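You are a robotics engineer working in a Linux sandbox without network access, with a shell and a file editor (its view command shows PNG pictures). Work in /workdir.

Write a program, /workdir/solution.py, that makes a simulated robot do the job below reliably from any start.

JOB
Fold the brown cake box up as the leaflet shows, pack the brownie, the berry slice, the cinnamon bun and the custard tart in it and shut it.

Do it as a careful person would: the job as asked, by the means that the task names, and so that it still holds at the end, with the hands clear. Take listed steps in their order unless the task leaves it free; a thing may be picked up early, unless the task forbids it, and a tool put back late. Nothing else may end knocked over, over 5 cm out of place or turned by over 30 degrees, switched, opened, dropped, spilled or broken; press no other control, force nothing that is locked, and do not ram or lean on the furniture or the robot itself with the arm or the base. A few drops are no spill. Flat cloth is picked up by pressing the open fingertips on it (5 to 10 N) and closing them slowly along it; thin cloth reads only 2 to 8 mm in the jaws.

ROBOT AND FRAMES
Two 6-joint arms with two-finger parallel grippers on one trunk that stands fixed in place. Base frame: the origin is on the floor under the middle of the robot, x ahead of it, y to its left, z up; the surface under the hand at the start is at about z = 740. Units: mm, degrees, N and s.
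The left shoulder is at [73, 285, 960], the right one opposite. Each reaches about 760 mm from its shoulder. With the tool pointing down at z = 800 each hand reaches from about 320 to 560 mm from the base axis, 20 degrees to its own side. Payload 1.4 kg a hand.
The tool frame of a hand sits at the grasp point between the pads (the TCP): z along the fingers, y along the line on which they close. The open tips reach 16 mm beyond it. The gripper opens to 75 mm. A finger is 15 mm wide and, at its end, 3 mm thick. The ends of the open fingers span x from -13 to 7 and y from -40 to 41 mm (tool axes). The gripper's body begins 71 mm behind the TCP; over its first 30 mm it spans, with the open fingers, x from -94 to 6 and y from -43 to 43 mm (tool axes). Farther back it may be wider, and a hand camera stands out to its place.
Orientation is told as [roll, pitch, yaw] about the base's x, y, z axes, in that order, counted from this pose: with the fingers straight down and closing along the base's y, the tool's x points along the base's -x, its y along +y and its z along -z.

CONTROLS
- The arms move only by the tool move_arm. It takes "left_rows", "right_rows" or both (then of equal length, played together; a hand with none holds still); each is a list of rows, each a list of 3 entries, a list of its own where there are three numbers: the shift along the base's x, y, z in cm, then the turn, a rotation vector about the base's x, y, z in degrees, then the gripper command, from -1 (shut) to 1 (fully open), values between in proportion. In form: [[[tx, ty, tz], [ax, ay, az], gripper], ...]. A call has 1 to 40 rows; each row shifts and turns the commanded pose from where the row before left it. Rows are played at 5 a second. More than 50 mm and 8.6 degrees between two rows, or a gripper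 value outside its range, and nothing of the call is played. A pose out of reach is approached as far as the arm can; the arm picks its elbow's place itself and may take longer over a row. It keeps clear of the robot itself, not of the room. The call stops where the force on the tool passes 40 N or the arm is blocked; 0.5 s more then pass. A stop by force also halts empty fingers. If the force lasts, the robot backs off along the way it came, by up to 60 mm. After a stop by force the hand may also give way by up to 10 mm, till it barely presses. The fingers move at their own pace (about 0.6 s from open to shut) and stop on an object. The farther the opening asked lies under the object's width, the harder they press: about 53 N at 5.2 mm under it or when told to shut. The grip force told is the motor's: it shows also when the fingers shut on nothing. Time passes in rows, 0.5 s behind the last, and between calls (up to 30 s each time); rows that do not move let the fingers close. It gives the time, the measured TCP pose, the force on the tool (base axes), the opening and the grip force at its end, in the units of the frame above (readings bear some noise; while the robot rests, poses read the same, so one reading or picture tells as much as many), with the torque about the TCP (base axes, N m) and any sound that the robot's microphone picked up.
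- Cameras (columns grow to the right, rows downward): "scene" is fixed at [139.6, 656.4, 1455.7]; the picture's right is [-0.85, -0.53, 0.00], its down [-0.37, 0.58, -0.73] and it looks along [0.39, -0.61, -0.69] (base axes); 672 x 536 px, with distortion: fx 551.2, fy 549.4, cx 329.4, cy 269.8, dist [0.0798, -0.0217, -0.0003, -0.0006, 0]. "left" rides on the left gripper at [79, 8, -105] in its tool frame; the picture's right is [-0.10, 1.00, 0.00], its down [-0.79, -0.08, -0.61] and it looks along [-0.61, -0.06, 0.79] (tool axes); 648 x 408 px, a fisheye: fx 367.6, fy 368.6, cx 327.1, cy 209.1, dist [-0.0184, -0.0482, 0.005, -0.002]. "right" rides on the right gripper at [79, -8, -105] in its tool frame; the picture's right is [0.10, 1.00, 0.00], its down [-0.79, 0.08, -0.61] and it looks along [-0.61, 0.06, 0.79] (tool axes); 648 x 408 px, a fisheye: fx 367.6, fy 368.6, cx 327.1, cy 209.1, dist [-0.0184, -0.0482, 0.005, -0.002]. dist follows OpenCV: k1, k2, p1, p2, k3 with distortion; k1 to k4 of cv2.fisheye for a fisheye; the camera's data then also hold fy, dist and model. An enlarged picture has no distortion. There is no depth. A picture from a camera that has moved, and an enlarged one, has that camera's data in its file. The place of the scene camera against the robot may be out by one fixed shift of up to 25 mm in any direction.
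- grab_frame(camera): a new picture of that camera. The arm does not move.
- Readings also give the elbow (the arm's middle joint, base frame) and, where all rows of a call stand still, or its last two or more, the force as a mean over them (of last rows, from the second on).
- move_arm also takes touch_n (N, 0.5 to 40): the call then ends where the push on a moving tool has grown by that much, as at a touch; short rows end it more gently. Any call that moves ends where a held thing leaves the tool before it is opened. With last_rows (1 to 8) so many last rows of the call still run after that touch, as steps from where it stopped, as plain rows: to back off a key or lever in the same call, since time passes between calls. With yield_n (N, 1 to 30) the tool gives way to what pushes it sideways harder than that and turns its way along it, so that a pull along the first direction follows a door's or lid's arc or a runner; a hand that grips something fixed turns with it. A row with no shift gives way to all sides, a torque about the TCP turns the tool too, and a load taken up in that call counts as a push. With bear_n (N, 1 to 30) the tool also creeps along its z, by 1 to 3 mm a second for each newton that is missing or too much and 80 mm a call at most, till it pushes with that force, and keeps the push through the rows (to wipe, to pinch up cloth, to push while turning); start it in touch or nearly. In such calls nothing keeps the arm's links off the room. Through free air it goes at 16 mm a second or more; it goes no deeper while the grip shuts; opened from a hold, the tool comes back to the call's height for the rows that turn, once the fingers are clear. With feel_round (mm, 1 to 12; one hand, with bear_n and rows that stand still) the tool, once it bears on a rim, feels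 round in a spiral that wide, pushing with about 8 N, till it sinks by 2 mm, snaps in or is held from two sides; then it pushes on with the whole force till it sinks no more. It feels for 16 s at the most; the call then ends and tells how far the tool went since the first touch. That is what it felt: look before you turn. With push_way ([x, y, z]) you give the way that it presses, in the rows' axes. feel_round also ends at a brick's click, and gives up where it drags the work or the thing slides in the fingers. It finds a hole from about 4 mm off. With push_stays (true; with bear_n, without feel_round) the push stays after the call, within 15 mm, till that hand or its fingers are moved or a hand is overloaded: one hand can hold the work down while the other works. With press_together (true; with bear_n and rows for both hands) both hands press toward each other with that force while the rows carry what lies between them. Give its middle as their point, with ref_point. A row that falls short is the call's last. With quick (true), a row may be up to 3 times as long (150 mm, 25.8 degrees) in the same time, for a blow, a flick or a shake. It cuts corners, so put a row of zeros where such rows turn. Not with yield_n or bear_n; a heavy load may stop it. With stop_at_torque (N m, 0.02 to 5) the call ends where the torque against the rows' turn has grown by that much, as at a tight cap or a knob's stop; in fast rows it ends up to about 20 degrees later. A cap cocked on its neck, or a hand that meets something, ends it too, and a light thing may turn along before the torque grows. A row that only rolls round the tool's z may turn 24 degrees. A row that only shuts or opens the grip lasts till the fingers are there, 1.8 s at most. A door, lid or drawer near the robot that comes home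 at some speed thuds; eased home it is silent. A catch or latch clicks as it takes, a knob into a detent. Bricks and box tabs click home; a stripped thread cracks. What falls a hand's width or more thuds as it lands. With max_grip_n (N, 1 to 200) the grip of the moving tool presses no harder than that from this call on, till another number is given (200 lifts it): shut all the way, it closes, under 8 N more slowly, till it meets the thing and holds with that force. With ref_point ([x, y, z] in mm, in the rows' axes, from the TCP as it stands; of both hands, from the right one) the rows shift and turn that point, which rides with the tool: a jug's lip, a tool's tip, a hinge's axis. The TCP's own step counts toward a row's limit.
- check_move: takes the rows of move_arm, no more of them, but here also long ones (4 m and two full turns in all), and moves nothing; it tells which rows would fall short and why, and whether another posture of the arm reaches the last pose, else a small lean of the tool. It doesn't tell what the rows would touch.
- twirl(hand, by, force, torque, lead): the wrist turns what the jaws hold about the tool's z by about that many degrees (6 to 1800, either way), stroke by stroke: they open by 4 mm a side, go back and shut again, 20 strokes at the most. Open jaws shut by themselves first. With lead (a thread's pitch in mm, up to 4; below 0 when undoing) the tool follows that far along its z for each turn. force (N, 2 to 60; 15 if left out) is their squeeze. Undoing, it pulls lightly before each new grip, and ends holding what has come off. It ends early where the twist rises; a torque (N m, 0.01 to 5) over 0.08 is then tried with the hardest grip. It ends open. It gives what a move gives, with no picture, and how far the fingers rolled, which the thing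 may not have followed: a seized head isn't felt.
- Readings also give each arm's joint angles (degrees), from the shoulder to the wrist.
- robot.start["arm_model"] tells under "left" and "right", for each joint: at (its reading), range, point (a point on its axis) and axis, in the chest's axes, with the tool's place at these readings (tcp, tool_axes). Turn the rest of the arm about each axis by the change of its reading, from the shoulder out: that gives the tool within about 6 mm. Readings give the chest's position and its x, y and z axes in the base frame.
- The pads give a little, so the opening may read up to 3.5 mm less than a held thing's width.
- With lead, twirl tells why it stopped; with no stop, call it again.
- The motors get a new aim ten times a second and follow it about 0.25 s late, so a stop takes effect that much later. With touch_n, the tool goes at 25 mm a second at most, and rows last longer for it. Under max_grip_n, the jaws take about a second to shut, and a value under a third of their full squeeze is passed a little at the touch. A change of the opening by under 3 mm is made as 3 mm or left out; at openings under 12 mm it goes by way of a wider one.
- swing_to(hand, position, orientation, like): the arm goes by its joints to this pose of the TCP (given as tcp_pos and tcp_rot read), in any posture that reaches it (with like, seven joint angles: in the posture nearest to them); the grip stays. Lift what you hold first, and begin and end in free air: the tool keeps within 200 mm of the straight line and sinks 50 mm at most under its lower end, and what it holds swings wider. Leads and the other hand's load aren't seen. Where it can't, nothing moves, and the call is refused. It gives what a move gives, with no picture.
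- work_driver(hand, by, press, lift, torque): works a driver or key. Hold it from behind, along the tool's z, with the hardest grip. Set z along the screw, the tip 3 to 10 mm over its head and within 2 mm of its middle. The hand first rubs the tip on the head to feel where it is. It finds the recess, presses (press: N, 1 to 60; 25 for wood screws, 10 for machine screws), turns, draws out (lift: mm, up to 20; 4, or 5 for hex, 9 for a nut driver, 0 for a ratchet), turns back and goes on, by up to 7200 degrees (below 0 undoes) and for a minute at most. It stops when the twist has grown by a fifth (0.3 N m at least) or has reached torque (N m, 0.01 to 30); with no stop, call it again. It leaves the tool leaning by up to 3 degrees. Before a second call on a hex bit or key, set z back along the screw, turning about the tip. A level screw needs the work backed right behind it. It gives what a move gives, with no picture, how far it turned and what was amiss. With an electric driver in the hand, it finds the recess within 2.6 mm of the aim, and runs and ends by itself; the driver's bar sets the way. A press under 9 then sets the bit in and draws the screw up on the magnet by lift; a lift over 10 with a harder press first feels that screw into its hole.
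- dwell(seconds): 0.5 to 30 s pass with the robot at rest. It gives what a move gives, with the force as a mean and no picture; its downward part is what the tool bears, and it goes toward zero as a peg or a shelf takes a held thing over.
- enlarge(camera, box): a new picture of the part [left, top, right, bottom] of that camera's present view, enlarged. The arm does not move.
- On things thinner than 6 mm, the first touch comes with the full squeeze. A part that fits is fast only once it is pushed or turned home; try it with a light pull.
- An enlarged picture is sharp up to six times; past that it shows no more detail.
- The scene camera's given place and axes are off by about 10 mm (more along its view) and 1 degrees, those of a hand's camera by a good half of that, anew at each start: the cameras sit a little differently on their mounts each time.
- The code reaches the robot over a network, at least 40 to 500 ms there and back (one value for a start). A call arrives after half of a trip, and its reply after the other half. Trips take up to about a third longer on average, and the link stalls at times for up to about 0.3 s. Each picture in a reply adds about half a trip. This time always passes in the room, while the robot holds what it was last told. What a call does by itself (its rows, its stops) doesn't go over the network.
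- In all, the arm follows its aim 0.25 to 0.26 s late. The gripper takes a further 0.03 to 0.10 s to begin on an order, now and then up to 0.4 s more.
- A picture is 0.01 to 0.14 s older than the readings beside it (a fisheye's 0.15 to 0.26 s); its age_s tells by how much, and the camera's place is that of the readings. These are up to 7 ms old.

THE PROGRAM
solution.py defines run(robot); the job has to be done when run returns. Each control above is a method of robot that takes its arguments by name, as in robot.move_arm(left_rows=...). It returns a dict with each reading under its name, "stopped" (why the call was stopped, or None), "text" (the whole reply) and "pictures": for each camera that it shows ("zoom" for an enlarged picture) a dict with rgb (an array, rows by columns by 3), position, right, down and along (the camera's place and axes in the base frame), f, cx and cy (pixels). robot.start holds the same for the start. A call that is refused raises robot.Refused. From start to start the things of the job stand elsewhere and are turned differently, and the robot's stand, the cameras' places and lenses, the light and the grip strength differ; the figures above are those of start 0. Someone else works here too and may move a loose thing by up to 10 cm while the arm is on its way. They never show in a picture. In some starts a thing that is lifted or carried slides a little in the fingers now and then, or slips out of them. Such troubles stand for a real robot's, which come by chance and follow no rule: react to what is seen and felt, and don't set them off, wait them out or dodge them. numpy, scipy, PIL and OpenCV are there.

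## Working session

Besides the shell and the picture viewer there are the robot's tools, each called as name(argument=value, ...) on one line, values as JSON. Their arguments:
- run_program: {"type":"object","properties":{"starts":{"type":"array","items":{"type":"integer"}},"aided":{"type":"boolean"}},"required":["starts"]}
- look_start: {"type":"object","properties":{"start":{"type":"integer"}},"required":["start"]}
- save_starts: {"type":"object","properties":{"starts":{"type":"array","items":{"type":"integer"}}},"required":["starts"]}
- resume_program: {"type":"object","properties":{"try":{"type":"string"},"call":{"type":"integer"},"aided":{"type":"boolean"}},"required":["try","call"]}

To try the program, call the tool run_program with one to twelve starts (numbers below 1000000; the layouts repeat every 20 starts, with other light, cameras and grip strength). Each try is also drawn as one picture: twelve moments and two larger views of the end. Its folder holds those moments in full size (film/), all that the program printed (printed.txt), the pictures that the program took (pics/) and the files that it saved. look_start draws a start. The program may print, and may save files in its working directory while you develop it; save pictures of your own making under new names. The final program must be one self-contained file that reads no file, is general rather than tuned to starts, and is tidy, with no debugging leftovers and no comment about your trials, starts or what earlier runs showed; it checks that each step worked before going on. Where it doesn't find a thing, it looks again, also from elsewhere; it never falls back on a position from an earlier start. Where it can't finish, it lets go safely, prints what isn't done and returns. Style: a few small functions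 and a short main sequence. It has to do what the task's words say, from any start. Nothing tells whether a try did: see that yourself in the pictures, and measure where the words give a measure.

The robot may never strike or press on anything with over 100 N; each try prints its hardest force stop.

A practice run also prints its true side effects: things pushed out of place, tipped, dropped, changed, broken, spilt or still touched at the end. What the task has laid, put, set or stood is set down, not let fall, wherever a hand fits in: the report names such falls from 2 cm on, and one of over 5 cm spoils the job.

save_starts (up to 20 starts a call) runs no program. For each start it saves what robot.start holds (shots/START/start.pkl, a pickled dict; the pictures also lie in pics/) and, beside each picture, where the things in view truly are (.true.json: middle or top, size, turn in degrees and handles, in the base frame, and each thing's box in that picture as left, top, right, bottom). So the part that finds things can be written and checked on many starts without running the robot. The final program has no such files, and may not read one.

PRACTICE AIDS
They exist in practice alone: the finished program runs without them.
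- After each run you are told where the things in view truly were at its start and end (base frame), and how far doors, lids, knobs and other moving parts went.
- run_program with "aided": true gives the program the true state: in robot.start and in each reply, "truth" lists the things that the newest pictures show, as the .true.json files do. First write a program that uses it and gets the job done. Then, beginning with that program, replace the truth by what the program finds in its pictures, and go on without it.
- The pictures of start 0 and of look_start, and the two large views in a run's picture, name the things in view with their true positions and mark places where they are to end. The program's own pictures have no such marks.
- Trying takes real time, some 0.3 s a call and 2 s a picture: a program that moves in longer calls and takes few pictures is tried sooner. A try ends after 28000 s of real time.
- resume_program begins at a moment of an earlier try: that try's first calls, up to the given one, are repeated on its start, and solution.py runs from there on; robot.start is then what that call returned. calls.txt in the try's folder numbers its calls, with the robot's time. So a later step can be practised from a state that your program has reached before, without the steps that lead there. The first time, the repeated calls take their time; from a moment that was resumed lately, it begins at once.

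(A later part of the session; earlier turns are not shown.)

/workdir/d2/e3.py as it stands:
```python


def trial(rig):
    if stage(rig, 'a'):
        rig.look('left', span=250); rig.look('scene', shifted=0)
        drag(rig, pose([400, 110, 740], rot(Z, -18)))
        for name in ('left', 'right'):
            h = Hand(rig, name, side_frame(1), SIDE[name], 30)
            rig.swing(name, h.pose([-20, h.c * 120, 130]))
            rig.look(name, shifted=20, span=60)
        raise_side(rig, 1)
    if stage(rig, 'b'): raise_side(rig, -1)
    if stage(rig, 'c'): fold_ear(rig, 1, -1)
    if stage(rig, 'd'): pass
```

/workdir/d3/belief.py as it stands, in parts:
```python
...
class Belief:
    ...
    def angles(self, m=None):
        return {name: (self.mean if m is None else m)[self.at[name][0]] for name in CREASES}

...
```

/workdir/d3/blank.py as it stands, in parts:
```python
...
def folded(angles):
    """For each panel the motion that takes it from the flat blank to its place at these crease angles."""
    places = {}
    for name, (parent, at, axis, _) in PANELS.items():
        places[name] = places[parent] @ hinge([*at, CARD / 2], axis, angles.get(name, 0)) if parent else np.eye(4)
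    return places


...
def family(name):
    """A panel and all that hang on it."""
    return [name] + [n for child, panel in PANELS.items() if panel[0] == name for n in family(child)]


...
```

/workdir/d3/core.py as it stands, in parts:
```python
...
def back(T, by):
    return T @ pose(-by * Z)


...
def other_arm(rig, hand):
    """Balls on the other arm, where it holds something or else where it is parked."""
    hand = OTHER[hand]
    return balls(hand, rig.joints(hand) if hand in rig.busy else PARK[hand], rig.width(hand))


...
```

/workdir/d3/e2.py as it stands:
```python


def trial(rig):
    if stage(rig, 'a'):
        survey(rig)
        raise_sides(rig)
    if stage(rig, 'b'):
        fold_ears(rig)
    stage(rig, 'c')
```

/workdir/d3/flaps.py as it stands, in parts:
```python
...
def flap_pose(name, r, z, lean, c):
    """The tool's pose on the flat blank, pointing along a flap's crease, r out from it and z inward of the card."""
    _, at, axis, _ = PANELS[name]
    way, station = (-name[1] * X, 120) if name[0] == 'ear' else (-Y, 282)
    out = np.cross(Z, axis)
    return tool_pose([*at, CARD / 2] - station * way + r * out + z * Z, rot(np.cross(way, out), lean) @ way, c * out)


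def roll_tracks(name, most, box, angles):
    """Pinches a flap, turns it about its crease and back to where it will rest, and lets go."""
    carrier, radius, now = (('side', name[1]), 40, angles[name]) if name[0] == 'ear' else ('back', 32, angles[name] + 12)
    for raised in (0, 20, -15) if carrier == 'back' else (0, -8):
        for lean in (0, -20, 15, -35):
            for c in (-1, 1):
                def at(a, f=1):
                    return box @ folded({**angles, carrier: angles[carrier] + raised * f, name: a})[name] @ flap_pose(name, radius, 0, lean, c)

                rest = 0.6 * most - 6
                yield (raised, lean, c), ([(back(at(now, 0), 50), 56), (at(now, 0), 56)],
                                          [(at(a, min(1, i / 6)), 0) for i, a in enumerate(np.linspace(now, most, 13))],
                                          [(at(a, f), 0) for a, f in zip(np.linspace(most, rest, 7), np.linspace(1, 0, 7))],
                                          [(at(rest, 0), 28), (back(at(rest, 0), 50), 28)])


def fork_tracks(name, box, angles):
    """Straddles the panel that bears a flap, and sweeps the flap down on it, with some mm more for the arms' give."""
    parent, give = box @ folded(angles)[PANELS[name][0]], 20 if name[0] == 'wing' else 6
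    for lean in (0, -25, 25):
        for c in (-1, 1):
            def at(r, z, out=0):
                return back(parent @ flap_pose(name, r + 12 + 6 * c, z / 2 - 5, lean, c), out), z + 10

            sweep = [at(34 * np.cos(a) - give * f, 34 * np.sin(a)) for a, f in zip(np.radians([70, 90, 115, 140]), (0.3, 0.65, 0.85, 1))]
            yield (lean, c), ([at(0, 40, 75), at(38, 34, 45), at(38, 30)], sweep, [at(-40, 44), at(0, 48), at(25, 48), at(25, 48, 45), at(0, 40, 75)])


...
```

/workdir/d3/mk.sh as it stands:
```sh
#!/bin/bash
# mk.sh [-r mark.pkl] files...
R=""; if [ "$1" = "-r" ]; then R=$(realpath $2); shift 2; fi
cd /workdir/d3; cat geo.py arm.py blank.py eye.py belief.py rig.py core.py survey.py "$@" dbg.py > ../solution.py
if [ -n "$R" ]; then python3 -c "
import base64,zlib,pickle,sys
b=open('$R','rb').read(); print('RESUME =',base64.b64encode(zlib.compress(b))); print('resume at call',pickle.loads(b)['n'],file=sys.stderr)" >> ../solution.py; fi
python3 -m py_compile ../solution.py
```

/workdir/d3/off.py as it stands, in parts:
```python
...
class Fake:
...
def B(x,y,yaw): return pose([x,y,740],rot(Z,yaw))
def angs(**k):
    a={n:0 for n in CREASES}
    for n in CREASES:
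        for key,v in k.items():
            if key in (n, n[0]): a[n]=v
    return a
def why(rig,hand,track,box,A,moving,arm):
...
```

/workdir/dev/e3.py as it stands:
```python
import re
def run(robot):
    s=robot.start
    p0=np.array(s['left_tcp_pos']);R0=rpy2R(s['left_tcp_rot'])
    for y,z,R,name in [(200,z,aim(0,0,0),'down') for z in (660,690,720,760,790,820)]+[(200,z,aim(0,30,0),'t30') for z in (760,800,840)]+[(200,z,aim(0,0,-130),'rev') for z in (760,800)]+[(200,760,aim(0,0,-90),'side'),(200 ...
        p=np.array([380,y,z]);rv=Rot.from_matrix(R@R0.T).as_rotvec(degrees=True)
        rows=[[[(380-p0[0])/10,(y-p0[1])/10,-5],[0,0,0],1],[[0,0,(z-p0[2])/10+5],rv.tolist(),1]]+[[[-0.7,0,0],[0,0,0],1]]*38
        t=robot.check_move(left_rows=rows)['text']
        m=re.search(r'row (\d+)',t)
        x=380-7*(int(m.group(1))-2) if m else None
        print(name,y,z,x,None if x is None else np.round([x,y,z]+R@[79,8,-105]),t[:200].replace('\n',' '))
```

```bash
cd /workdir/d3; cat dbg.py off.py lid.py shut.py e1.py ../tmp/p8.py
```

```text
import pickle
np.set_printoptions(precision=1, suppress=True, linewidth=200)
LOG = []
TRUE = {}
NAMES = {'front wall': 'front', 'wall top': 'rim', 'inner wall': 'inner', 'back wall': 'back', 'lid': 'lid', 'lid flap': 'tuck'}
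for _n, _s in (('left', -1), ('right', 1)):
    NAMES.update({_n + ' side': ('side', _s), _n + ' front ear': ('ear', _s, -1), _n + ' back ear': ('ear', _s, 1), _n + ' lid wing': ('wing', _s)})
def short(k): return k if isinstance(k, str) else k[0] + ''.join('-+'[s > 0] for s in k[1:])
def take(r):
    for t in r.get('truth') or []:
        n = t['name'].replace('brown cake box', '').strip()
        TRUE[NAMES.get(n, n or 'box')] = t
def tang(k): return TRUE.get(k, {}).get('now', np.nan)
def tstr(r=None):
    if r: take(r)
    b = TRUE.get('box', {})
    return 'T[%s %s%s %s]' % (' '.join('%.0f' % v for v in b.get('centre', [])), b.get('yaw'), ' tilt%s' % b['tilt'] if b.get('tilt') else '', changed('T', {k: t['now'] for k, t in TRUE.items() if 'now' in t}))
SEEN = {}
def changed(kind, d):
    out = [(k, a) for k, a in d.items() if abs(a - SEEN.get((kind, k), 0)) > 2]
    SEEN.update({(kind, k): a for k, a in out})
    return ' '.join('%s=%.0f' % (short(k), a) for k, a in out)
def bstr(b, m=None):
    x = (b.mean if m is None else m)[b.at['box']]
    return 'B[%.0f %.0f %.1f %.1f %s]' % (*x[:3], x[5], changed('B', b.angles(m)))
def note(rig, ways):
    take(rig.last)
    odd = [re.sub(r' \(the readings.*|; the commanded pose is now the measured one|, approached as far as the arm can| on the tool passed its limit| \((left|right) hand\)', '', l)[:130] for l in rig.last['text'].split('\n') if not l.startswith(('left_', 'right_', 'chest', 'clock', 'stops so')) and 'joints allow' not in l and 'left the tool' not in l]
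    if odd: print('  ! %.0f' % rig.last['clock'], odd)
    LOG.append({'r': {k: v for k, v in rig.last.items() if k != 'pictures'}, 'cmd': dict(rig.command)})
def noted(rig, name, pic, camera, belief, span):
    mean, (matched, sought) = belief.mean, belief.score
    take(rig.last)
    im = pic['rgb'].copy()
    i, uv, n, outline = visible_edges(pic, rig.belief.places(mean, camera))
    for p, o in zip(uv, outline): cv2.circle(im, tuple((p * 8).astype(int).tolist()), 8, (0, 255, 255) if o else (255, 0, 0), -1, cv2.LINE_AA, 3)
    k = len(LOG); cv2.imwrite('v%03d_%s.jpg' % (k, name), im[:, :, ::-1])
    LOG.append({'r': {k: v for k, v in rig.last.items() if k != 'pictures'}, 'pic': {k: v for k, v in pic.items() if k not in ('grey', 'brown', 'clear')}, 'cam': name, 'mean': mean, 'prior': (rig.belief.mean.copy(), rig.belief.cov.copy()), 'clear': np.packbits(pic['clear']), 'span': span, 'score': belief.score, 'mount': dict(rig.mount), 'told': rig.told, 'true': dict(TRUE)})
    if VERBOSE or matched < 0.5 * sought and rig.slate is not None: print('  v%03d %s %d/%d' % (k, name, matched, sought), bstr(rig.belief, mean), tstr())
VERBOSE = False
SAID = [None]
def said(*a):
    if a[1:] != SAID[0]: print(*a)
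    SAID[0] = a[1:]
def tell(rig, hand, what=''):
    r = rig.last
    print('  ' + what, apply(inv(rig.belief.box()) @ rig.tool(hand), TIP).round(), 'w%.1f/%.0f' % (r[hand + '_width'], r[hand + '_gripper_force']), 'F', (rig.push(hand) @ rig.belief.box()[:3, :3]).round(), tstr())
def fine(*names): print('     ', ' '.join('%s=%.1f' % (short(k), tang(k)) for k in names))
def tips(rig, h):
    T = inv(rig.belief.box()) @ rig.tool(h); w = rig.width(h)
    return np.round(apply(T, [[0, -w / 2, 16], [0, w / 2, 16]]), 1)
def say(rig, h, what=''):
    r = rig.last
    print(what, '%.0fs' % r['clock'], h[0], *tips(rig, h), 'w%.1f/%.0fN' % (r[h + '_width'], r[h + '_gripper_force']), 'F', np.round(-np.array(r[h + '_ft_force']) @ rig.belief.box()[:3, :3]), tstr())
class Counted:
    def __init__(s, robot, n): s.r, s.n, s.start, s.Refused = robot, n, robot.start, robot.Refused
    def __getattr__(s, k):
        def f(**kw):
            out = getattr(s.r, k)(**kw); s.n += 1; take(out); return out
        return f
def mark(rig, name):
    d = {k: v for k, v in rig.__dict__.items() if k not in ('robot', 'belief', 'last', 'view')}
    pickle.dump({'rig': d, 'belief': rig.belief.__dict__, 'last': {k: v for k, v in rig.last.items() if k != 'pictures'}, 'n': rig.robot.n, 'name': name, 'true': TRUE}, open('mark_%s.pkl' % name, 'wb'))
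    print('== mark', name, 'call', rig.robot.n, '%.0fs' % rig.last['clock'], tstr())
STAGE = [None]
def stage(rig, name):
    """True if this stage is to be run."""
    if STAGE[0] in (None, name):
        STAGE[0] = None; mark(rig, name); return True
    return False
def run(robot):
    take(robot.start)
    if 'RESUME' in globals():
        import base64, zlib
        d = pickle.loads(zlib.decompress(base64.b64decode(RESUME)))
        rig = Rig.__new__(Rig); rig.furniture, rig.table_edge, rig.busy = [], 0, set(); rig.__dict__.update(d['rig']); rig.belief = Belief(); rig.belief.__dict__.update(d['belief'])
        rig.last, rig.robot, STAGE[0] = d['last'], Counted(robot, d['n']), d['name']; TRUE.update(d['true'])
    else: rig = Rig(Counted(robot, 0))
    try: trial(rig)
    except Exception as e:
        import traceback; print('CRASH', repr(e), [(f.name, f.lineno) for f in traceback.extract_tb(e.__traceback__)][2:], tstr())
    finally: pickle.dump(LOG, open('log.pkl', 'wb'))
import json,pickle,os,sys,time
_d='/workdir/d3'
for _f in os.environ.get('MODS','geo').split(): exec(open(f'{_d}/{_f}.py').read())
np.set_printoptions(precision=2,suppress=True,linewidth=170)
def load(f):
    p=json.load(open(f.replace('.png','.json')))
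    p={k:(np.array(v,float) if isinstance(v,list) else v) for k,v in p.items()}
    p['rgb']=cv2.imread(f)[:,:,::-1].copy(); return p
def save(f,rgb): cv2.imwrite(f,np.ascontiguousarray(rgb[:,:,::-1]))
def start(i):
    s=pickle.load(open(f'/workdir/shots/{i}/start.pkl','rb')); th={}
    for c in('scene','left','right'):
        for x in json.load(open(f'/workdir/shots/{i}/pics/000_{c}.true.json'))['things']: th[x['name'].replace('brown cake box','').strip()]=x
    return s,th
def sheet(ims,cols,f,scale=1):
    ims=[cv2.resize(i,None,fx=scale,fy=scale,interpolation=cv2.INTER_AREA) if scale!=1 else i for i in ims]
    h=max(i.shape[0] for i in ims);w=max(i.shape[1] for i in ims)
    W=np.full((h*((len(ims)+cols-1)//cols),w*cols,3),255,np.uint8)
    for k,i in enumerate(ims): W[k//cols*h:k//cols*h+i.shape[0],k%cols*w:k%cols*w+i.shape[1]]=i if i.ndim==3 else i[...,None]
    save(f,W)
def dots(im,uv,col=(0,255,255),r=1):
    for p in uv:
        if np.all(np.abs(p)<5000): cv2.circle(im,tuple((p*8).astype(int).tolist()),int(r*8),col,-1,cv2.LINE_AA,3)
    return im
def tool_of(r,h): return pose(r[h+'_tcp_pos'],Rotation.from_euler('xyz',r[h+'_tcp_rot'],degrees=True).as_matrix()@DOWN)
class Fake:
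    def __init__(s): s.furniture,s.table_edge,s.busy,s.belief,s.slate=[],0,set(),Belief(),None
    def width(s,h): return 0
def B(x,y,yaw): return pose([x,y,740],rot(Z,yaw))
def angs(**k):
    a={n:0 for n in CREASES}
    for n in CREASES:
        for key,v in k.items():
            if key in (n, n[0]): a[n]=v
    return a
def why(rig,hand,track,box,A,moving,arm):
    worst={}
    for i,part in enumerate(track):
        for j,(T,w) in enumerate(part):
            q=ik(hand,T)
            if np.isnan(q[0]): worst['reach']=(-99,i,j); continue
            b=balls(hand,q,w); palm=b[:-11][b[:-11,3]>12]; m=np.minimum(q-LOW,HIGH-q)
            d={'j%d'%(k+1):3*m[k] for k in range(6)}
            d.update(elbow=2*(q[2]-30),body=clearance(b[:-3],BODY+rig.furniture),card=3*clearance(b,cards(box,A,moving if i else ())),arm=gap(b,arm)-35,own=gap(palm,b[-3:]),table=(palm[:,2]-palm[:,3]).min()-TABLE+10)
            for k,v in d.items():
                if v<worst.get(k,(30,))[0]: worst[k]=(v,i,j)
    return ' '.join('%s %.0f@%d.%d'%(k,*v) for k,v in sorted(worst.items(),key=lambda x:x[1][0])[:3])

def said(*a): pass


def front_tracks(goal, box, angles):
    for lean in (30, 40):
        for u in (0, -30):
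            for c in (-1, 1):
                grasp = tool_pose([u, -88, 22], rot(Y, -lean) @ -Z, c * X)
                yield (lean, u, c), ([(back(box @ grasp, 75), 45), (box @ grasp, 45)], [(B @ grasp, 0) for B in between(box, goal, 10)])


def bear_down(rig, T):
    """The hand that holds the front wall presses the middle of the floor on the table."""
    at = apply(inv(T) @ rig.belief.box(), [0, -15, 0])
    rig.go('right', above(T, (rig.tool('right') - T)[2, 3]), force=-10 * Z, at=at, step=8)
    press(rig, 'right', T, -17 * Z, at); tell(rig, 'right', 'hold')


def hold_front(rig, goal):
    belief = rig.belief
    if 'right' not in rig.busy:
        key, (come, _) = approach(rig, 'right', partial(front_tracks, goal), PANELS, shifted=3)
        follow(rig, 'right', come, step=20)
        pinch(rig, 'right')
        rig.busy.add('right')
        rig.grasp = inv(belief.box()) @ rig.tool('right')
    park(rig, 'left')
    follow(rig, 'right', [(B @ rig.grasp, 0) for B in between(belief.box(), goal, 8)], -2 * Z, step=15, turn=3)
    belief.mean[belief.at['box']] = untwist(goal)
    bear_down(rig, goal @ rig.grasp)
    rig.look('scene', shifted=8)


def behind(angle, r, tilt):
    """The key that has the fingertip on the outer face of a wall at that angle."""
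    c, s = np.cos(np.radians(angle)), np.sin(np.radians(angle))
    return r * c + 4 * s, 1.5 + r * s - 4 * c, 0, tilt


LIFT_LID = [[(305, 80, 0, -35), (300, 9, 0, -35)], [(252, 9, 0, -35)],
            [(x, z, 0, -35) for x, z in ((236, 18), (222, 65), (191, 110), (150, 146), (108, 167), (65, 176), (15, 176), (-35, 165))], [(40, 175, 0, -35), (130, 170, 0, -35), (220, 130, 0, -40)]]
LIFT_BACK = [[(220, 90, 0, -45), (150, 30, 0, -50)], [(36, 24, 0, -50)],
             [behind(a, 38, tilt) for a, tilt in ((45, -50), (60, -45), (75, -38), (90, -32))] + [(-12, 38, 0, -30)], [(60, 50, 0, -35), (120, 110, 0, -35)]]


def lift(rig, parts, usual):
    belief = rig.belief
    tracks = stances(rig, 'left', 'back', (0, -30), (20, 35, 5, -10), parts)
    hold_front(rig, best_place(rig, usual, lambda box: roomiest(rig, 'left', tracks, family('back'), box, arm=balls('right', PARK['right'], 0))[0]))
    come, under, sweep, leave = approach(rig, 'left', tracks, family('back'))[1]
    follow(rig, 'left', come, step=20)
    follow(rig, 'right', [(belief.box() @ hinge([0, -93, 0], X, a) @ rig.grasp, 0) for a in (0, 6, 12)], -4 * Z, turn=3); tell(rig, 'right', 'tilt')
    follow(rig, 'left', under, step=12); tell(rig, 'left', 'under')
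    follow(rig, 'right', [(belief.box() @ rig.grasp, 0)], -8 * Z, turn=3)
    bear_down(rig, belief.box() @ rig.grasp)
    for k in (sweep[:2], sweep[2:4], sweep[4:]):
        follow(rig, 'left', k, step=12); tell(rig, 'left', 'sweep')
    follow(rig, 'left', leave, step=20)
    belief.loosen('tuck', 2)
    print(rig.look('scene', scan={'back': range(0, 61, 10), 'lid': range(0, 61, 10)}), rig.look('left', shifted=0), bstr(belief), tstr()); fine('back', 'lid', 'tuck')


def raise_lid(rig, usual):
    lift(rig, LIFT_LID, usual)
    lift(rig, LIFT_BACK, usual)


def tuck_tracks(box, angles):
    for low in (38, 28):
        for lean in (40, 20):
            for c in (-1, 1):
                def at(a, f):
                    lowered = {'back': angles['back'] * (1 - f) + 3 * f, 'lid': angles['lid'] * (1 - f) + low * f, 'tuck': a}
                    return box @ folded({**angles, **lowered})['tuck'] @ tool_pose([0, 329, 1.5], rot(Z, lean) @ -Y, c * X)

                yield (low, lean, c), ([(back(at(15, 0), 70), 70), (at(15, 0), 70)], [(at(a, f), 0) for a, f in zip(np.linspace(15, 118, 10), np.linspace(0, 1, 10))],
                                       [(at(a, f), 0) for a, f in zip(np.linspace(118, 62, 7), np.linspace(1, 0.2, 7))], [(at(62, 0.2), 40), (back(at(62, 0.2), 70), 40)])


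def fold_wing(rig, s, usual):
    name = ('wing', s)
    tracks = partial(roll_tracks, name, 115), partial(fork_tracks, name)
    hold_front(rig, best_place(rig, usual, lambda box: min(roomiest(rig, 'left', t, family('back'), box, arm=balls('right', PARK['right'], 0))[0] for t in tracks)))
    roll_flap(rig, name, tracks[0])
    squeeze_flap(rig, name)


SHUT_LEFT = [[(150, 70, 0, -55, 1), (100, 10, 0, -55, 1)], [(40, 8, 0, -55, 1), (3, 44, 0, -55, 1), (3, 44, 75, -55, 1), (-6, 42, 75, -26, 1)]]
SHUT_RIGHT = [[(45, 95, 0, -30), (25, 30, 0, -50)], [(3, 25, 0, -50), (45, 95, 0, -30), (-20, 72, 0, -20), (-30, 56, 0, -10)]]


def see(rig, h, what=''):
    rig.picture('scene'); take(rig.last); print(what, h.tip(1), 'w%.0f' % h.width(), h.push(), tstr())


def lower_lid(rig, usual):
    belief = rig.belief
    left, right = stances(rig, 'left', 'back', (0,), (20, 35, 5, -10), SHUT_LEFT), stances(rig, 'right', 'front', (0,), (20, 35, 5), SHUT_RIGHT)
    hold_front(rig, best_place(rig, usual, lambda box: min(roomiest(rig, hand, t, family('back'), box, arm=balls(OTHER[hand], PARK[OTHER[hand]], 0))[0] for hand, t in (('left', left), ('right', right)))))
    let_go(rig, 'right')
    key, (come, _) = approach(rig, 'right', right, PANELS, scan={'back': range(0, 50, 8), 'lid': range(25, 70, 7)})
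    follow(rig, 'right', come, step=20)
    rig.busy.add('right')
    r = Stance(rig, 'right', belief.box(), 'front', *key)
    key, (come, _) = approach(rig, 'left', left, family('back'))
    h = Stance(rig, 'left', belief.box(), 'back', *key)
    print(bstr(belief))
    follow(rig, 'left', come, step=20)
    r.go(r.stop(3, 25, 0, -50, force=(-2, 0)))
    a = belief.angles()['back']
    h.go(*[h.stop(*behind(b, r_, -55), 1, -f * np.array([np.sin(np.radians(b)), -np.cos(np.radians(b))])) for b, r_, f in ((a - 4, 65, 0), (a - 4, 46, 0), (40, 42, 2), (60, 42, 3))], step=8); see(rig, h)
    h.go(h.stop(14, 42, 0, -55, 1, (-4, 1)), h.stop(-2, 44, 0, -55, 1, (-6, 0)), step=6); see(rig, h)
    h.go(*[h.stop(-2, 44, w, -55, 1, (-6, 0)) for w in (13, 20, 27)], step=8); see(rig, h)
    h.go(*[h.stop(-2, 44, w, -55, 1, (-6, 0)) for w in (35, 45, 55, 65, 75)], step=8); see(rig, h)
    h.go(h.stop(-2, 42, 75, -26, 1, (-6, 0)), step=8, turn=3); see(rig, h)
    h.go(h.stop(3, 42, 75, -26, 1), step=4)
    r.go(r.stop(30, 30, 0, -50), r.stop(60, 70, 0, -40), r.stop(45, 130, 0, -25), step=15); see(rig, h)
    belief.expect('back', 87, 3); belief.loosen('tuck', 3)
    print(rig.look('right', shifted=6, scan={'lid': range(55, 90, 4), 'tuck': range(35, 80, 8)}), bstr(belief), tstr())
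    rig.keys = [(s.c, s.lean) for s in (r, h)]


def tuck_in(rig):
    belief = rig.belief
    r, h = Stance(rig, 'right', belief.box(), 'front', 0, *rig.keys[0]), Stance(rig, 'left', belief.box(), 'back', 0, *rig.keys[1])
    r.go(r.stop(30, 92, 0, -35), r.stop(0, 88, 0, -35), step=10)
    for x, z, f in ((-15, 82, 3), (-28, 80, 6), (-30, 72, 6), (-28, 64, 6)):
        rig.play({'right': [r.stop(x, z, 0, -35, force=(-f, 0))], 'left': [h.stop(3, 42, 75, -26, 1, (-f, 0))]}, step=5); see(rig, r); fine('back', 'lid', 'tuck')
    rig.play({'right': [r.stop(10, 64, 0, -35)], 'left': [h.stop(3, 42, 75, -26, 1)]}, step=5); see(rig, r); fine('back', 'lid', 'tuck')
    h.go(h.stop(25, 70, 75, -25, 1), h.stop(60, 120, 75, -25, 1), step=10)
    r.go(r.stop(15, 110, 0, -20), r.stop(-30, 110, 0, 0), r.stop(-30, 90, 0, 0), step=12); see(rig, r); fine('back', 'lid', 'tuck')
    for _ in range(2):
        rig.play({'right': [(rig.command['right'], 0)]}, wait=15, bear_n=10, push_way=[0, 0, -1]); rig.command['right'] = rig.reading('right'); see(rig, r); fine('back', 'lid', 'tuck')
    r.go(r.stop(-25, 65, 0, -10), r.stop(-10, 130, 0, -10), step=5); see(rig, r)
    rig.busy.clear(); park(rig, 'left'); park(rig, 'right'); rig.robot.dwell(seconds=10); see(rig, r); fine(*CREASES)


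def trial(rig):
    if stage(rig, 'j'):
        fold_wing(rig, -1, (390, 170, -12))
    if stage(rig, 'k'):
        fold_wing(rig, 1, (390, 130, 30))
    if stage(rig, 'l'):
        hold_front(rig, best_place(rig, (400, 170, 0), lambda box: roomiest(rig, 'left', tuck_tracks, family('back'), box, arm=balls('right', PARK['right'], 0))[0]))
        roll_flap(rig, 'tuck', tuck_tracks)
    if stage(rig, 'm'):
        lower_lid(rig, (390, 130, 5))
    if stage(rig, 'n'):
        tuck_in(rig)
    if stage(rig, 'o'): pass
import os; os.environ['MODS']='geo arm blank eye belief rig core survey carry sides flaps'
exec(open('d3/off.py').read())
rig=Fake()
for place in ((395,190,0),(395,240,0),(360,190,0),(430,190,0),(395,140,0),(395,190,20),(395,190,-20)):
    box=B(*place); out=[]
    for name in product(['ear'], (-1, 1), (1, -1)):
        for tr,a in ((partial(roll_tracks,name,120),-15),(partial(fork_tracks,name),60)):
            A=angs(side=89); A[name]=a
            if name[2]<0: A['ear',name[1],1]=96
            r=roomiest(choices(rig,'left',tr,family(('side',name[1])),box,A),other_arm(rig,'left'))
            out.append('%.0f'%r[0])
    for v in ((0,-90),(0,0),(0,70)): r=roomiest(choices(rig,'left',partial(view_tracks,*v),(),box,angs(side=89)),other_arm(rig,'left')); out.append('v%.0f%s'%r[:2])
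    for v in ((130, 0), (130, 50), (100, -50)): r=roomiest(choices(rig,'left',partial(view_tracks,*v),(),box,angs(side=89,back=30,lid=50)),other_arm(rig,'left')); out.append('l%.0f%s'%r[:2])
    print(place,*out)
```

```bash
cd /workdir; cat d2/front.py; echo ------; cat d2/e12.py; echo -----; cat d3/e3.py; cat tmp/s1.py
```

```text
def hold_tracks(box, s, angle):
    for lean in (50, 35, 20, 0):
        for v in (0, 20, 40):
            for c in (-1, 1):
                T = box @ folded({('side', s): angle})['side', s] @ tool_pose([s * 116, v, 1.5], rot(Z, s * lean) @ (-s * X), c * Y)
                yield (lean, v, c), [[(pose(70 * Z) @ T, 50), (T, 50)]]


def press(rig, hand, T, force):
    for _ in range(8):
        pressed = -push(rig, hand)[2]
        if pressed > force - 4:
            break
        rig.go(hand, pose(Z * (rig.tool(hand) - T)[2, 3]) @ T, force=-min(force, pressed + 10) * Z, step=8)


def roll_front(rig):
    keys = [([x, 0, z], -1, w, tilt) for x, z, w, tilt in (
        (125, 70, 0, -40), (118, 10, 0, -50), (92, 9, 0, -50), (80, 30, 0, -50), (58, 60, 0, -40), (28, 80, 0, -30), (0, 86, 0, -20),
        (-18, 82, 14, -22), (-30, 68, 38, -22), (-36, 55, 42, -18), (-35, 41, 39, -8), (-28, 29, 31, 0), (-21, 21, 22, 0))]
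    h = choose(rig, 'right', 'front', (15,), (0, 10, 15, 20), keys, obstacles(rig, [('ear', s, -1) for s in (-1, 1)] + family('front')))
    arm = swept('right', [(h.pose(*key), key[2]) for key in keys[5:]])
    key, _ = roomiest('left', hold_tracks(rig.belief.box(), -1, 93), np.vstack([obstacles(rig, [('side', -1)]), arm]), 10)
    come, = dict(hold_tracks(rig.belief.box(), -1, 93))[key]
    arrive(rig, 'left', *come[0])
    rig.look('left', shifted=5)
    come, = dict(hold_tracks(rig.belief.box(), -1, 93))[key]
    follow(rig, 'left', come, step=20)
    rig.grip('left', 0, max_grip_n=200, wait=3)
    press(rig, 'left', come[1][0], 16); tell(rig, 'left', 'hold')
    rig.belief.expect(('side', -1), 92, 2)
    for key in (([30, 0, 130], 0, 0, 0), ([100, 0, 110], 0, 0, -20), keys[0]):
        arrive(rig, 'right', h.pose(*key), 0)
        rig.look('right', shifted=3)
    h.go(*[h.stop(*k) for k in keys[1:5]], h.stop(*keys[5], (-3, 0, 0)), h.stop(*keys[6], (-4, 0, 0)), step=10, turn=4); tell(rig, 'right', 'up')
    for k, f in zip(keys[7:], ((-5, 0, -2), (-5, 0, -4), (-4, 0, -5), (-2, 0, -5), (0, 0, -5), (0, 0, -5), (0, 0, -5))):
        h.go(h.stop(*k, f), step=8, turn=4); tell(rig, 'right', 'in')


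def fine():
    print('     ', ' '.join('%s=%.1f' % (short(k), tang(k)) for k in ('front', 'rim', 'inner', ('side', 1), ('side', -1), ('ear', 1, -1), ('ear', -1, -1))))


def finish(rig):
    h = Stance(rig, 'right', crease_frame('front', 15), -1, 15)
    fine()
    h.go(h.stop([1.5, 0, 20], 1, 30, 3), h.stop([1.5, 0, 8], 1, 30, 3, -2 * Z), step=4, turn=3); tell(rig, 'right', 'deep'); fine()
    for w, tilt in ((24, 0), (20, -2), (16, -4), (12, -4), (8, -3), (0, 0)):
        h.go(h.stop([1.5, 0, 8], 1, max(w, 9), tilt, opening=w), step=3, turn=3); tell(rig, 'right', 'shut'); fine()
    for grip in (25, 12):
        h.go(h.stop([-3, 0, h.tip()[2] - 1], 0, 0, 0, -0.5 * grip * Z), step=3, max_grip_n=grip, wait=3); tell(rig, 'right', 'down'); fine()
    h.go(h.stop([-3, 0, 22], 0, 45), h.stop([-3, 0, 110], 0, 45), step=15, max_grip_n=200); tell(rig, 'right', 'free')
    for name in ('front', 'rim', 'inner', ('side', 1), ('side', -1), ('ear', 1, -1), ('ear', -1, -1)):
        rig.belief.expect(name, 90, 2)
    rig.look('right')


------


def seat(rig, u):
    h = Stance(rig, 'right', crease_frame('front', u), -1, 15)
    arrive(rig, 'right', h.pose([-6, 0, 85]), 0)
    rig.look('right')
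    rig.settle('right', h.pose([-6, 0, 60]))
    for f in (6, 12, 20, 28):
        h.go(h.stop([-6, 0, min(h.tip()[2], 56)], force=-f * Z), step=4); tell(rig, 'right', 'seat'); fine()
    h.go(h.stop([-6, 0, 100])); fine()


def trial(rig):
    global VERBOSE
    VERBOSE = False
    if stage(rig, 'g'):
        seat(rig, 15)
        rig.grip('left', 50, wait=2)
        park(rig, 'left')
        park(rig, 'right')
        rig.look('scene'); fine()
    if stage(rig, 'h'): pass
-----


def loaded(rig, hand):
    saved, lf = deepcopy(rig.belief.__dict__), dict(rig.looked_from)
    rig.belief.loosen(('left', 'slack'), [4, 4, 4, 1.5, 1.5, 1.5])
    ok = rig.look('left', shifted=0, spans=(0,))
    s = '%s in%s out%s' % ('' if ok else '?', hand.tip(-1), hand.tip(1))
    rig.belief.__dict__.update(saved); rig.looked_from = lf
    return s


def probe(hand, tilt, name):
    rig = hand.rig
    T = hand.pose(19.5, 1.5, 75, tilt, 0)
    follow(rig, 'left', [(above(T, 50), 75), (above(T, 8), 75)], step=15, max_grip_n=200)
    rig.settle('left', above(T, 8), 1.5)
    rig.go('left', T, step=4)
    press(rig, 'left', T, -22 * Z, hand.corner(0, 0), deepest=10)
    s = 'tilt %.1f read %s%s F%s vis%s' % (tilt, hand.tip(-1), hand.tip(1), hand.push().round(), loaded(rig, hand))
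    rig.grip('left', 58, max_grip_n=9, wait=4)
    s += ' w%.0f/%.0f' % (hand.width(), rig.last['left_gripper_force'])
    at = hand.tip(-1, 6)
    hand.go(*[hand.stop(*at, hand.width() + 6, t, force=(-2, -22), opening=58) for t in (-1, 1, 3, 5)])
    s += ' w%.0f a%.0f F%s' % (hand.width(), tang(name), hand.push().round())
    hand.go(hand.stop(*hand.tip(-1), hand.width(), 0, force=(0, -4), opening=58))
    hand.go(hand.stop(*hand.tip(-1), hand.width(), 0, force=(0, -4), opening=75), hand.stop(*BITE[0][0]), step=20, max_grip_n=200)
    print(s)


def trial(rig):
    rig.look('left', spans=(250,)), rig.look('scene', shifted=0)
    park(rig, 'right')
    for s in (1, -1):
        name, tracks = ('side', s), side_tracks(rig, s)
        if roomiest(choices(rig, 'left', tracks), other_arm(rig, 'left'))[0] > 10:
            key = choose(rig, 'left', tracks, family(name))
            approach(rig, 'left', tracks, key, shifted=5)
            for tilt in (-2.5, -4.5, -0.5):
                probe(Stance(rig, 'left', rig.belief.box(), name, *key), tilt, name)
                rig.look('left', shifted=6)
import os,glob; os.environ['MODS']='geo arm blank eye belief rig core survey'
exec(open('d3/off.py').read())
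def views_of(run):
    L=pickle.load(open(run+'/log.pkl','rb')); P=[e for e in L if 'pic' in e]
    b=Belief(); out=[]; seen=set()
    P=[e for e in P if e['r']['clock']<70 and abs(e['r'][e['cam']+'_tcp_pos'][2]-960)<40 and e['r']['clock']>1]
    good=P[-1]; 
    for e in P:
        k=tuple(np.round(e['pic']['position']))
        if k in seen: continue
        seen.add(k); h=e['cam']; pic=prepare(dict(e['pic'])); hide_gripper(pic,e['mount'][h],75)
        q=np.delete(np.array(e['r'][h+'_joint angles'],float),2)
        m=e['mean']
        out.append((pic,camera_pose(pic)@inv(e['told'][h])@twist(b.error(h,q)@m)@e['mount'][h]))
    b.mean=[e for e in P if e['cam']=='left'][1]['mean']
    return out,b,P[0]['true']
def show(rig,colours,slate,paper,label):
    im=np.nan_to_num(colours*140).clip(0,255).astype(np.uint8)
    G=np.concatenate([GRID,np.ones(GRID.shape[:2]+(1,))],2)
    for s in rig.furniture:
        m=((G@s.T).max(2)<0); im[m&~grown(m,-1)]=(0,255,0)
    im[paper&~grown(paper,-1)]=(255,0,0); im[int((rig.table_edge-100)/3)]=(255,255,0)
    im=np.ascontiguousarray(im[::-1,::-1]); cv2.putText(im,label,(5,20),0,.6,(255,255,255),2); return im
if __name__=='__main__':
    ims=[]
    for run in sorted(glob.glob(sys.argv[1])):
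        v,b,t=views_of(run); rig=Fake(); rig.belief=b
        t0=time.time(); r=furnish(rig,v); print(run,len(v),'edge',rig.table_edge,untwist(rig.slate)[[0,1,5]],t.get('serving slate',{}).get('centre'),'%.1fs'%(time.time()-t0))
        ims.append(show(rig,*r,run[-7:]))
    sheet(ims,4 if len(ims)>4 else 2,'tmp/a.png',1 if len(ims)>4 else 1.6)
```

```bash
cd /workdir; cat > tmp/p9.py <<'E'
import os; os.environ['MODS']='geo arm blank eye belief rig core survey carry sides flaps'
exec(open('d3/off.py').read())
rig=Fake()
name=('ear',1,-1)
for place in ((395,190,0),(395,240,0),(360,190,-10)):
    box=B(*place); A=angs(side=89); A[name]=-15; A['ear',1,1]=96
    for key,tr in roll_tracks(name,120,box,A):
        if key[0]==0: print(place,key,why(rig,'left',tr,box,A,family(('side',1)),other_arm(rig,'left')))
E
python3 tmp/p9.py
```

```text
(395, 190, 0) (0, 0, -1) j6 -171@2.1 reach -99@0.0 elbow -7@0.1
(395, 190, 0) (0, 0, 1) j6 -35@0.1
(395, 190, 0) (0, -20, -1) j6 -169@2.1 reach -99@1.2 elbow 28@1.3
(395, 190, 0) (0, -20, 1) reach -99@1.0 j6 -25@1.1 j4 12@1.1
(395, 190, 0) (0, 15, -1) j6 -174@2.1
(395, 190, 0) (0, 15, 1) reach -99@3.1 j6 -24@0.1 elbow -11@1.9
(395, 190, 0) (0, -35, -1) j6 -169@2.1 reach -99@1.3 card 3@2.2
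(395, 190, 0) (0, -35, 1) reach -99@1.2 j6 16@1.3 j4 25@1.3
(395, 240, 0) (0, 0, -1) j6 -184@1.11 elbow 27@0.0
(395, 240, 0) (0, 0, 1) j6 -17@0.1
(395, 240, 0) (0, -20, -1) j6 -184@1.11 reach -99@1.1
(395, 240, 0) (0, -20, 1) j6 -46@0.0 j4 -26@0.0 elbow -3@0.0
(395, 240, 0) (0, 15, -1) j6 -185@1.11
(395, 240, 0) (0, 15, 1) j6 -5@0.1 j4 0@3.1 elbow 16@3.1
(395, 240, 0) (0, -35, -1) j6 -183@1.11 reach -99@1.2 card 3@2.2
(395, 240, 0) (0, -35, 1) reach -99@1.0 j6 -35@1.1 j4 -35@1.1
(360, 190, -10) (0, 0, -1) j6 -183@1.11
(360, 190, -10) (0, 0, 1) j6 -19@0.1
(360, 190, -10) (0, -20, -1) j6 -182@1.11 reach -99@1.0 elbow 19@1.1
(360, 190, -10) (0, -20, 1) j6 -48@0.0 j4 3@0.0
(360, 190, -10) (0, 15, -1) j6 -183@1.11
(360, 190, -10) (0, 15, 1) j6 -5@0.1 j4 24@3.1
(360, 190, -10) (0, -35, -1) j6 -181@1.11 reach -99@1.1 j4 2@1.2
(360, 190, -10) (0, -35, 1) reach -99@1.0 j6 -38@1.1 j4 -3@1.1
```

```bash
cd /workdir; python3 - <<'E'
s=open('d3/flaps.py').read()
old=s[s.index("    carrier, radius, now ="):s.index("                rest = 0.6")]
new='''    carrier, radius = (('side', name[1]), 40) if name[0] == 'ear' else ('back', 32)
    for now, raised, lean, c in product(angles[name] + np.array([12, 30]), (0, 20, -15) if carrier == 'back' else (0, -8), (0, -20, 15, -35), (-1, 1)):
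        def at(a, f=1):
            return box @ folded({**angles, carrier: angles[carrier] + raised * f, name: a})[name] @ flap_pose(name, radius, 0, lean, c)

'''
s=s.replace(old,new)
old=s[s.index("                rest = 0.6"):s.index("\n\ndef fork_tracks")]
new='''        rest = 0.6 * most - 6
        yield (round(now - angles[name]), raised, lean, c), (
            [(back(at(now, 0), 50), 62), (at(now, 0), 62)], [(at(a, min(1, i / 6)), 0) for i, a in enumerate(np.linspace(now, most, 13))],
            [(at(a, f), 0) for a, f in zip(np.linspace(most, rest, 7), np.linspace(1, 0, 7))], [(at(rest, 0), 28), (back(at(rest, 0), 50), 28)])
'''
s=s.replace(old,new)
open('d3/flaps.py','w').write(s)
E
python3 tmp/p8.py; d3/mk.sh carry.py sides.py flaps.py e2.py
```

```text
(395, 190, 0) 34 44 34 44 42 44 5 28 v38(0, 215) v43(0, 215) v35(0, 215) l44(0, 215) l43(0, 215) l36(0, 215)
(395, 240, 0) 34 44 34 44 42 44 19 44 v39(0, 215) v44(0, 215) v39(0, 215) l44(0, 215) l43(0, 215) l36(0, 215)
(360, 190, 0) 34 44 34 44 42 44 10 44 v43(0, 215) v44(0, 215) v40(0, 215) l43(0, 215) l44(0, 215) l36(0, 215)
(430, 190, 0) 34 44 34 44 42 44 6 25 v30(0, 215) v40(0, 215) v46(0, 185) l42(0, 215) l39(0, 215) l36(0, 215)
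(395, 140, 0) 34 44 34 44 42 44 5 25 v36(0, 215) v41(0, 215) v40(0, 185) l44(0, 215) l42(0, 215) l36(0, 215)
(395, 190, 20) 25 33 34 44 42 33 5 25 v41(0, 215) v42(0, 215) v35(-20, 215) l42(0, 215) l44(0, 215) l36(0, 215)
(395, 190, -20) 34 44 31 39 38 44 42 44 v34(0, 215) v43(0, 215) v39(0, 215) l40(0, 215) l40(0, 215) l36(0, 215)
```

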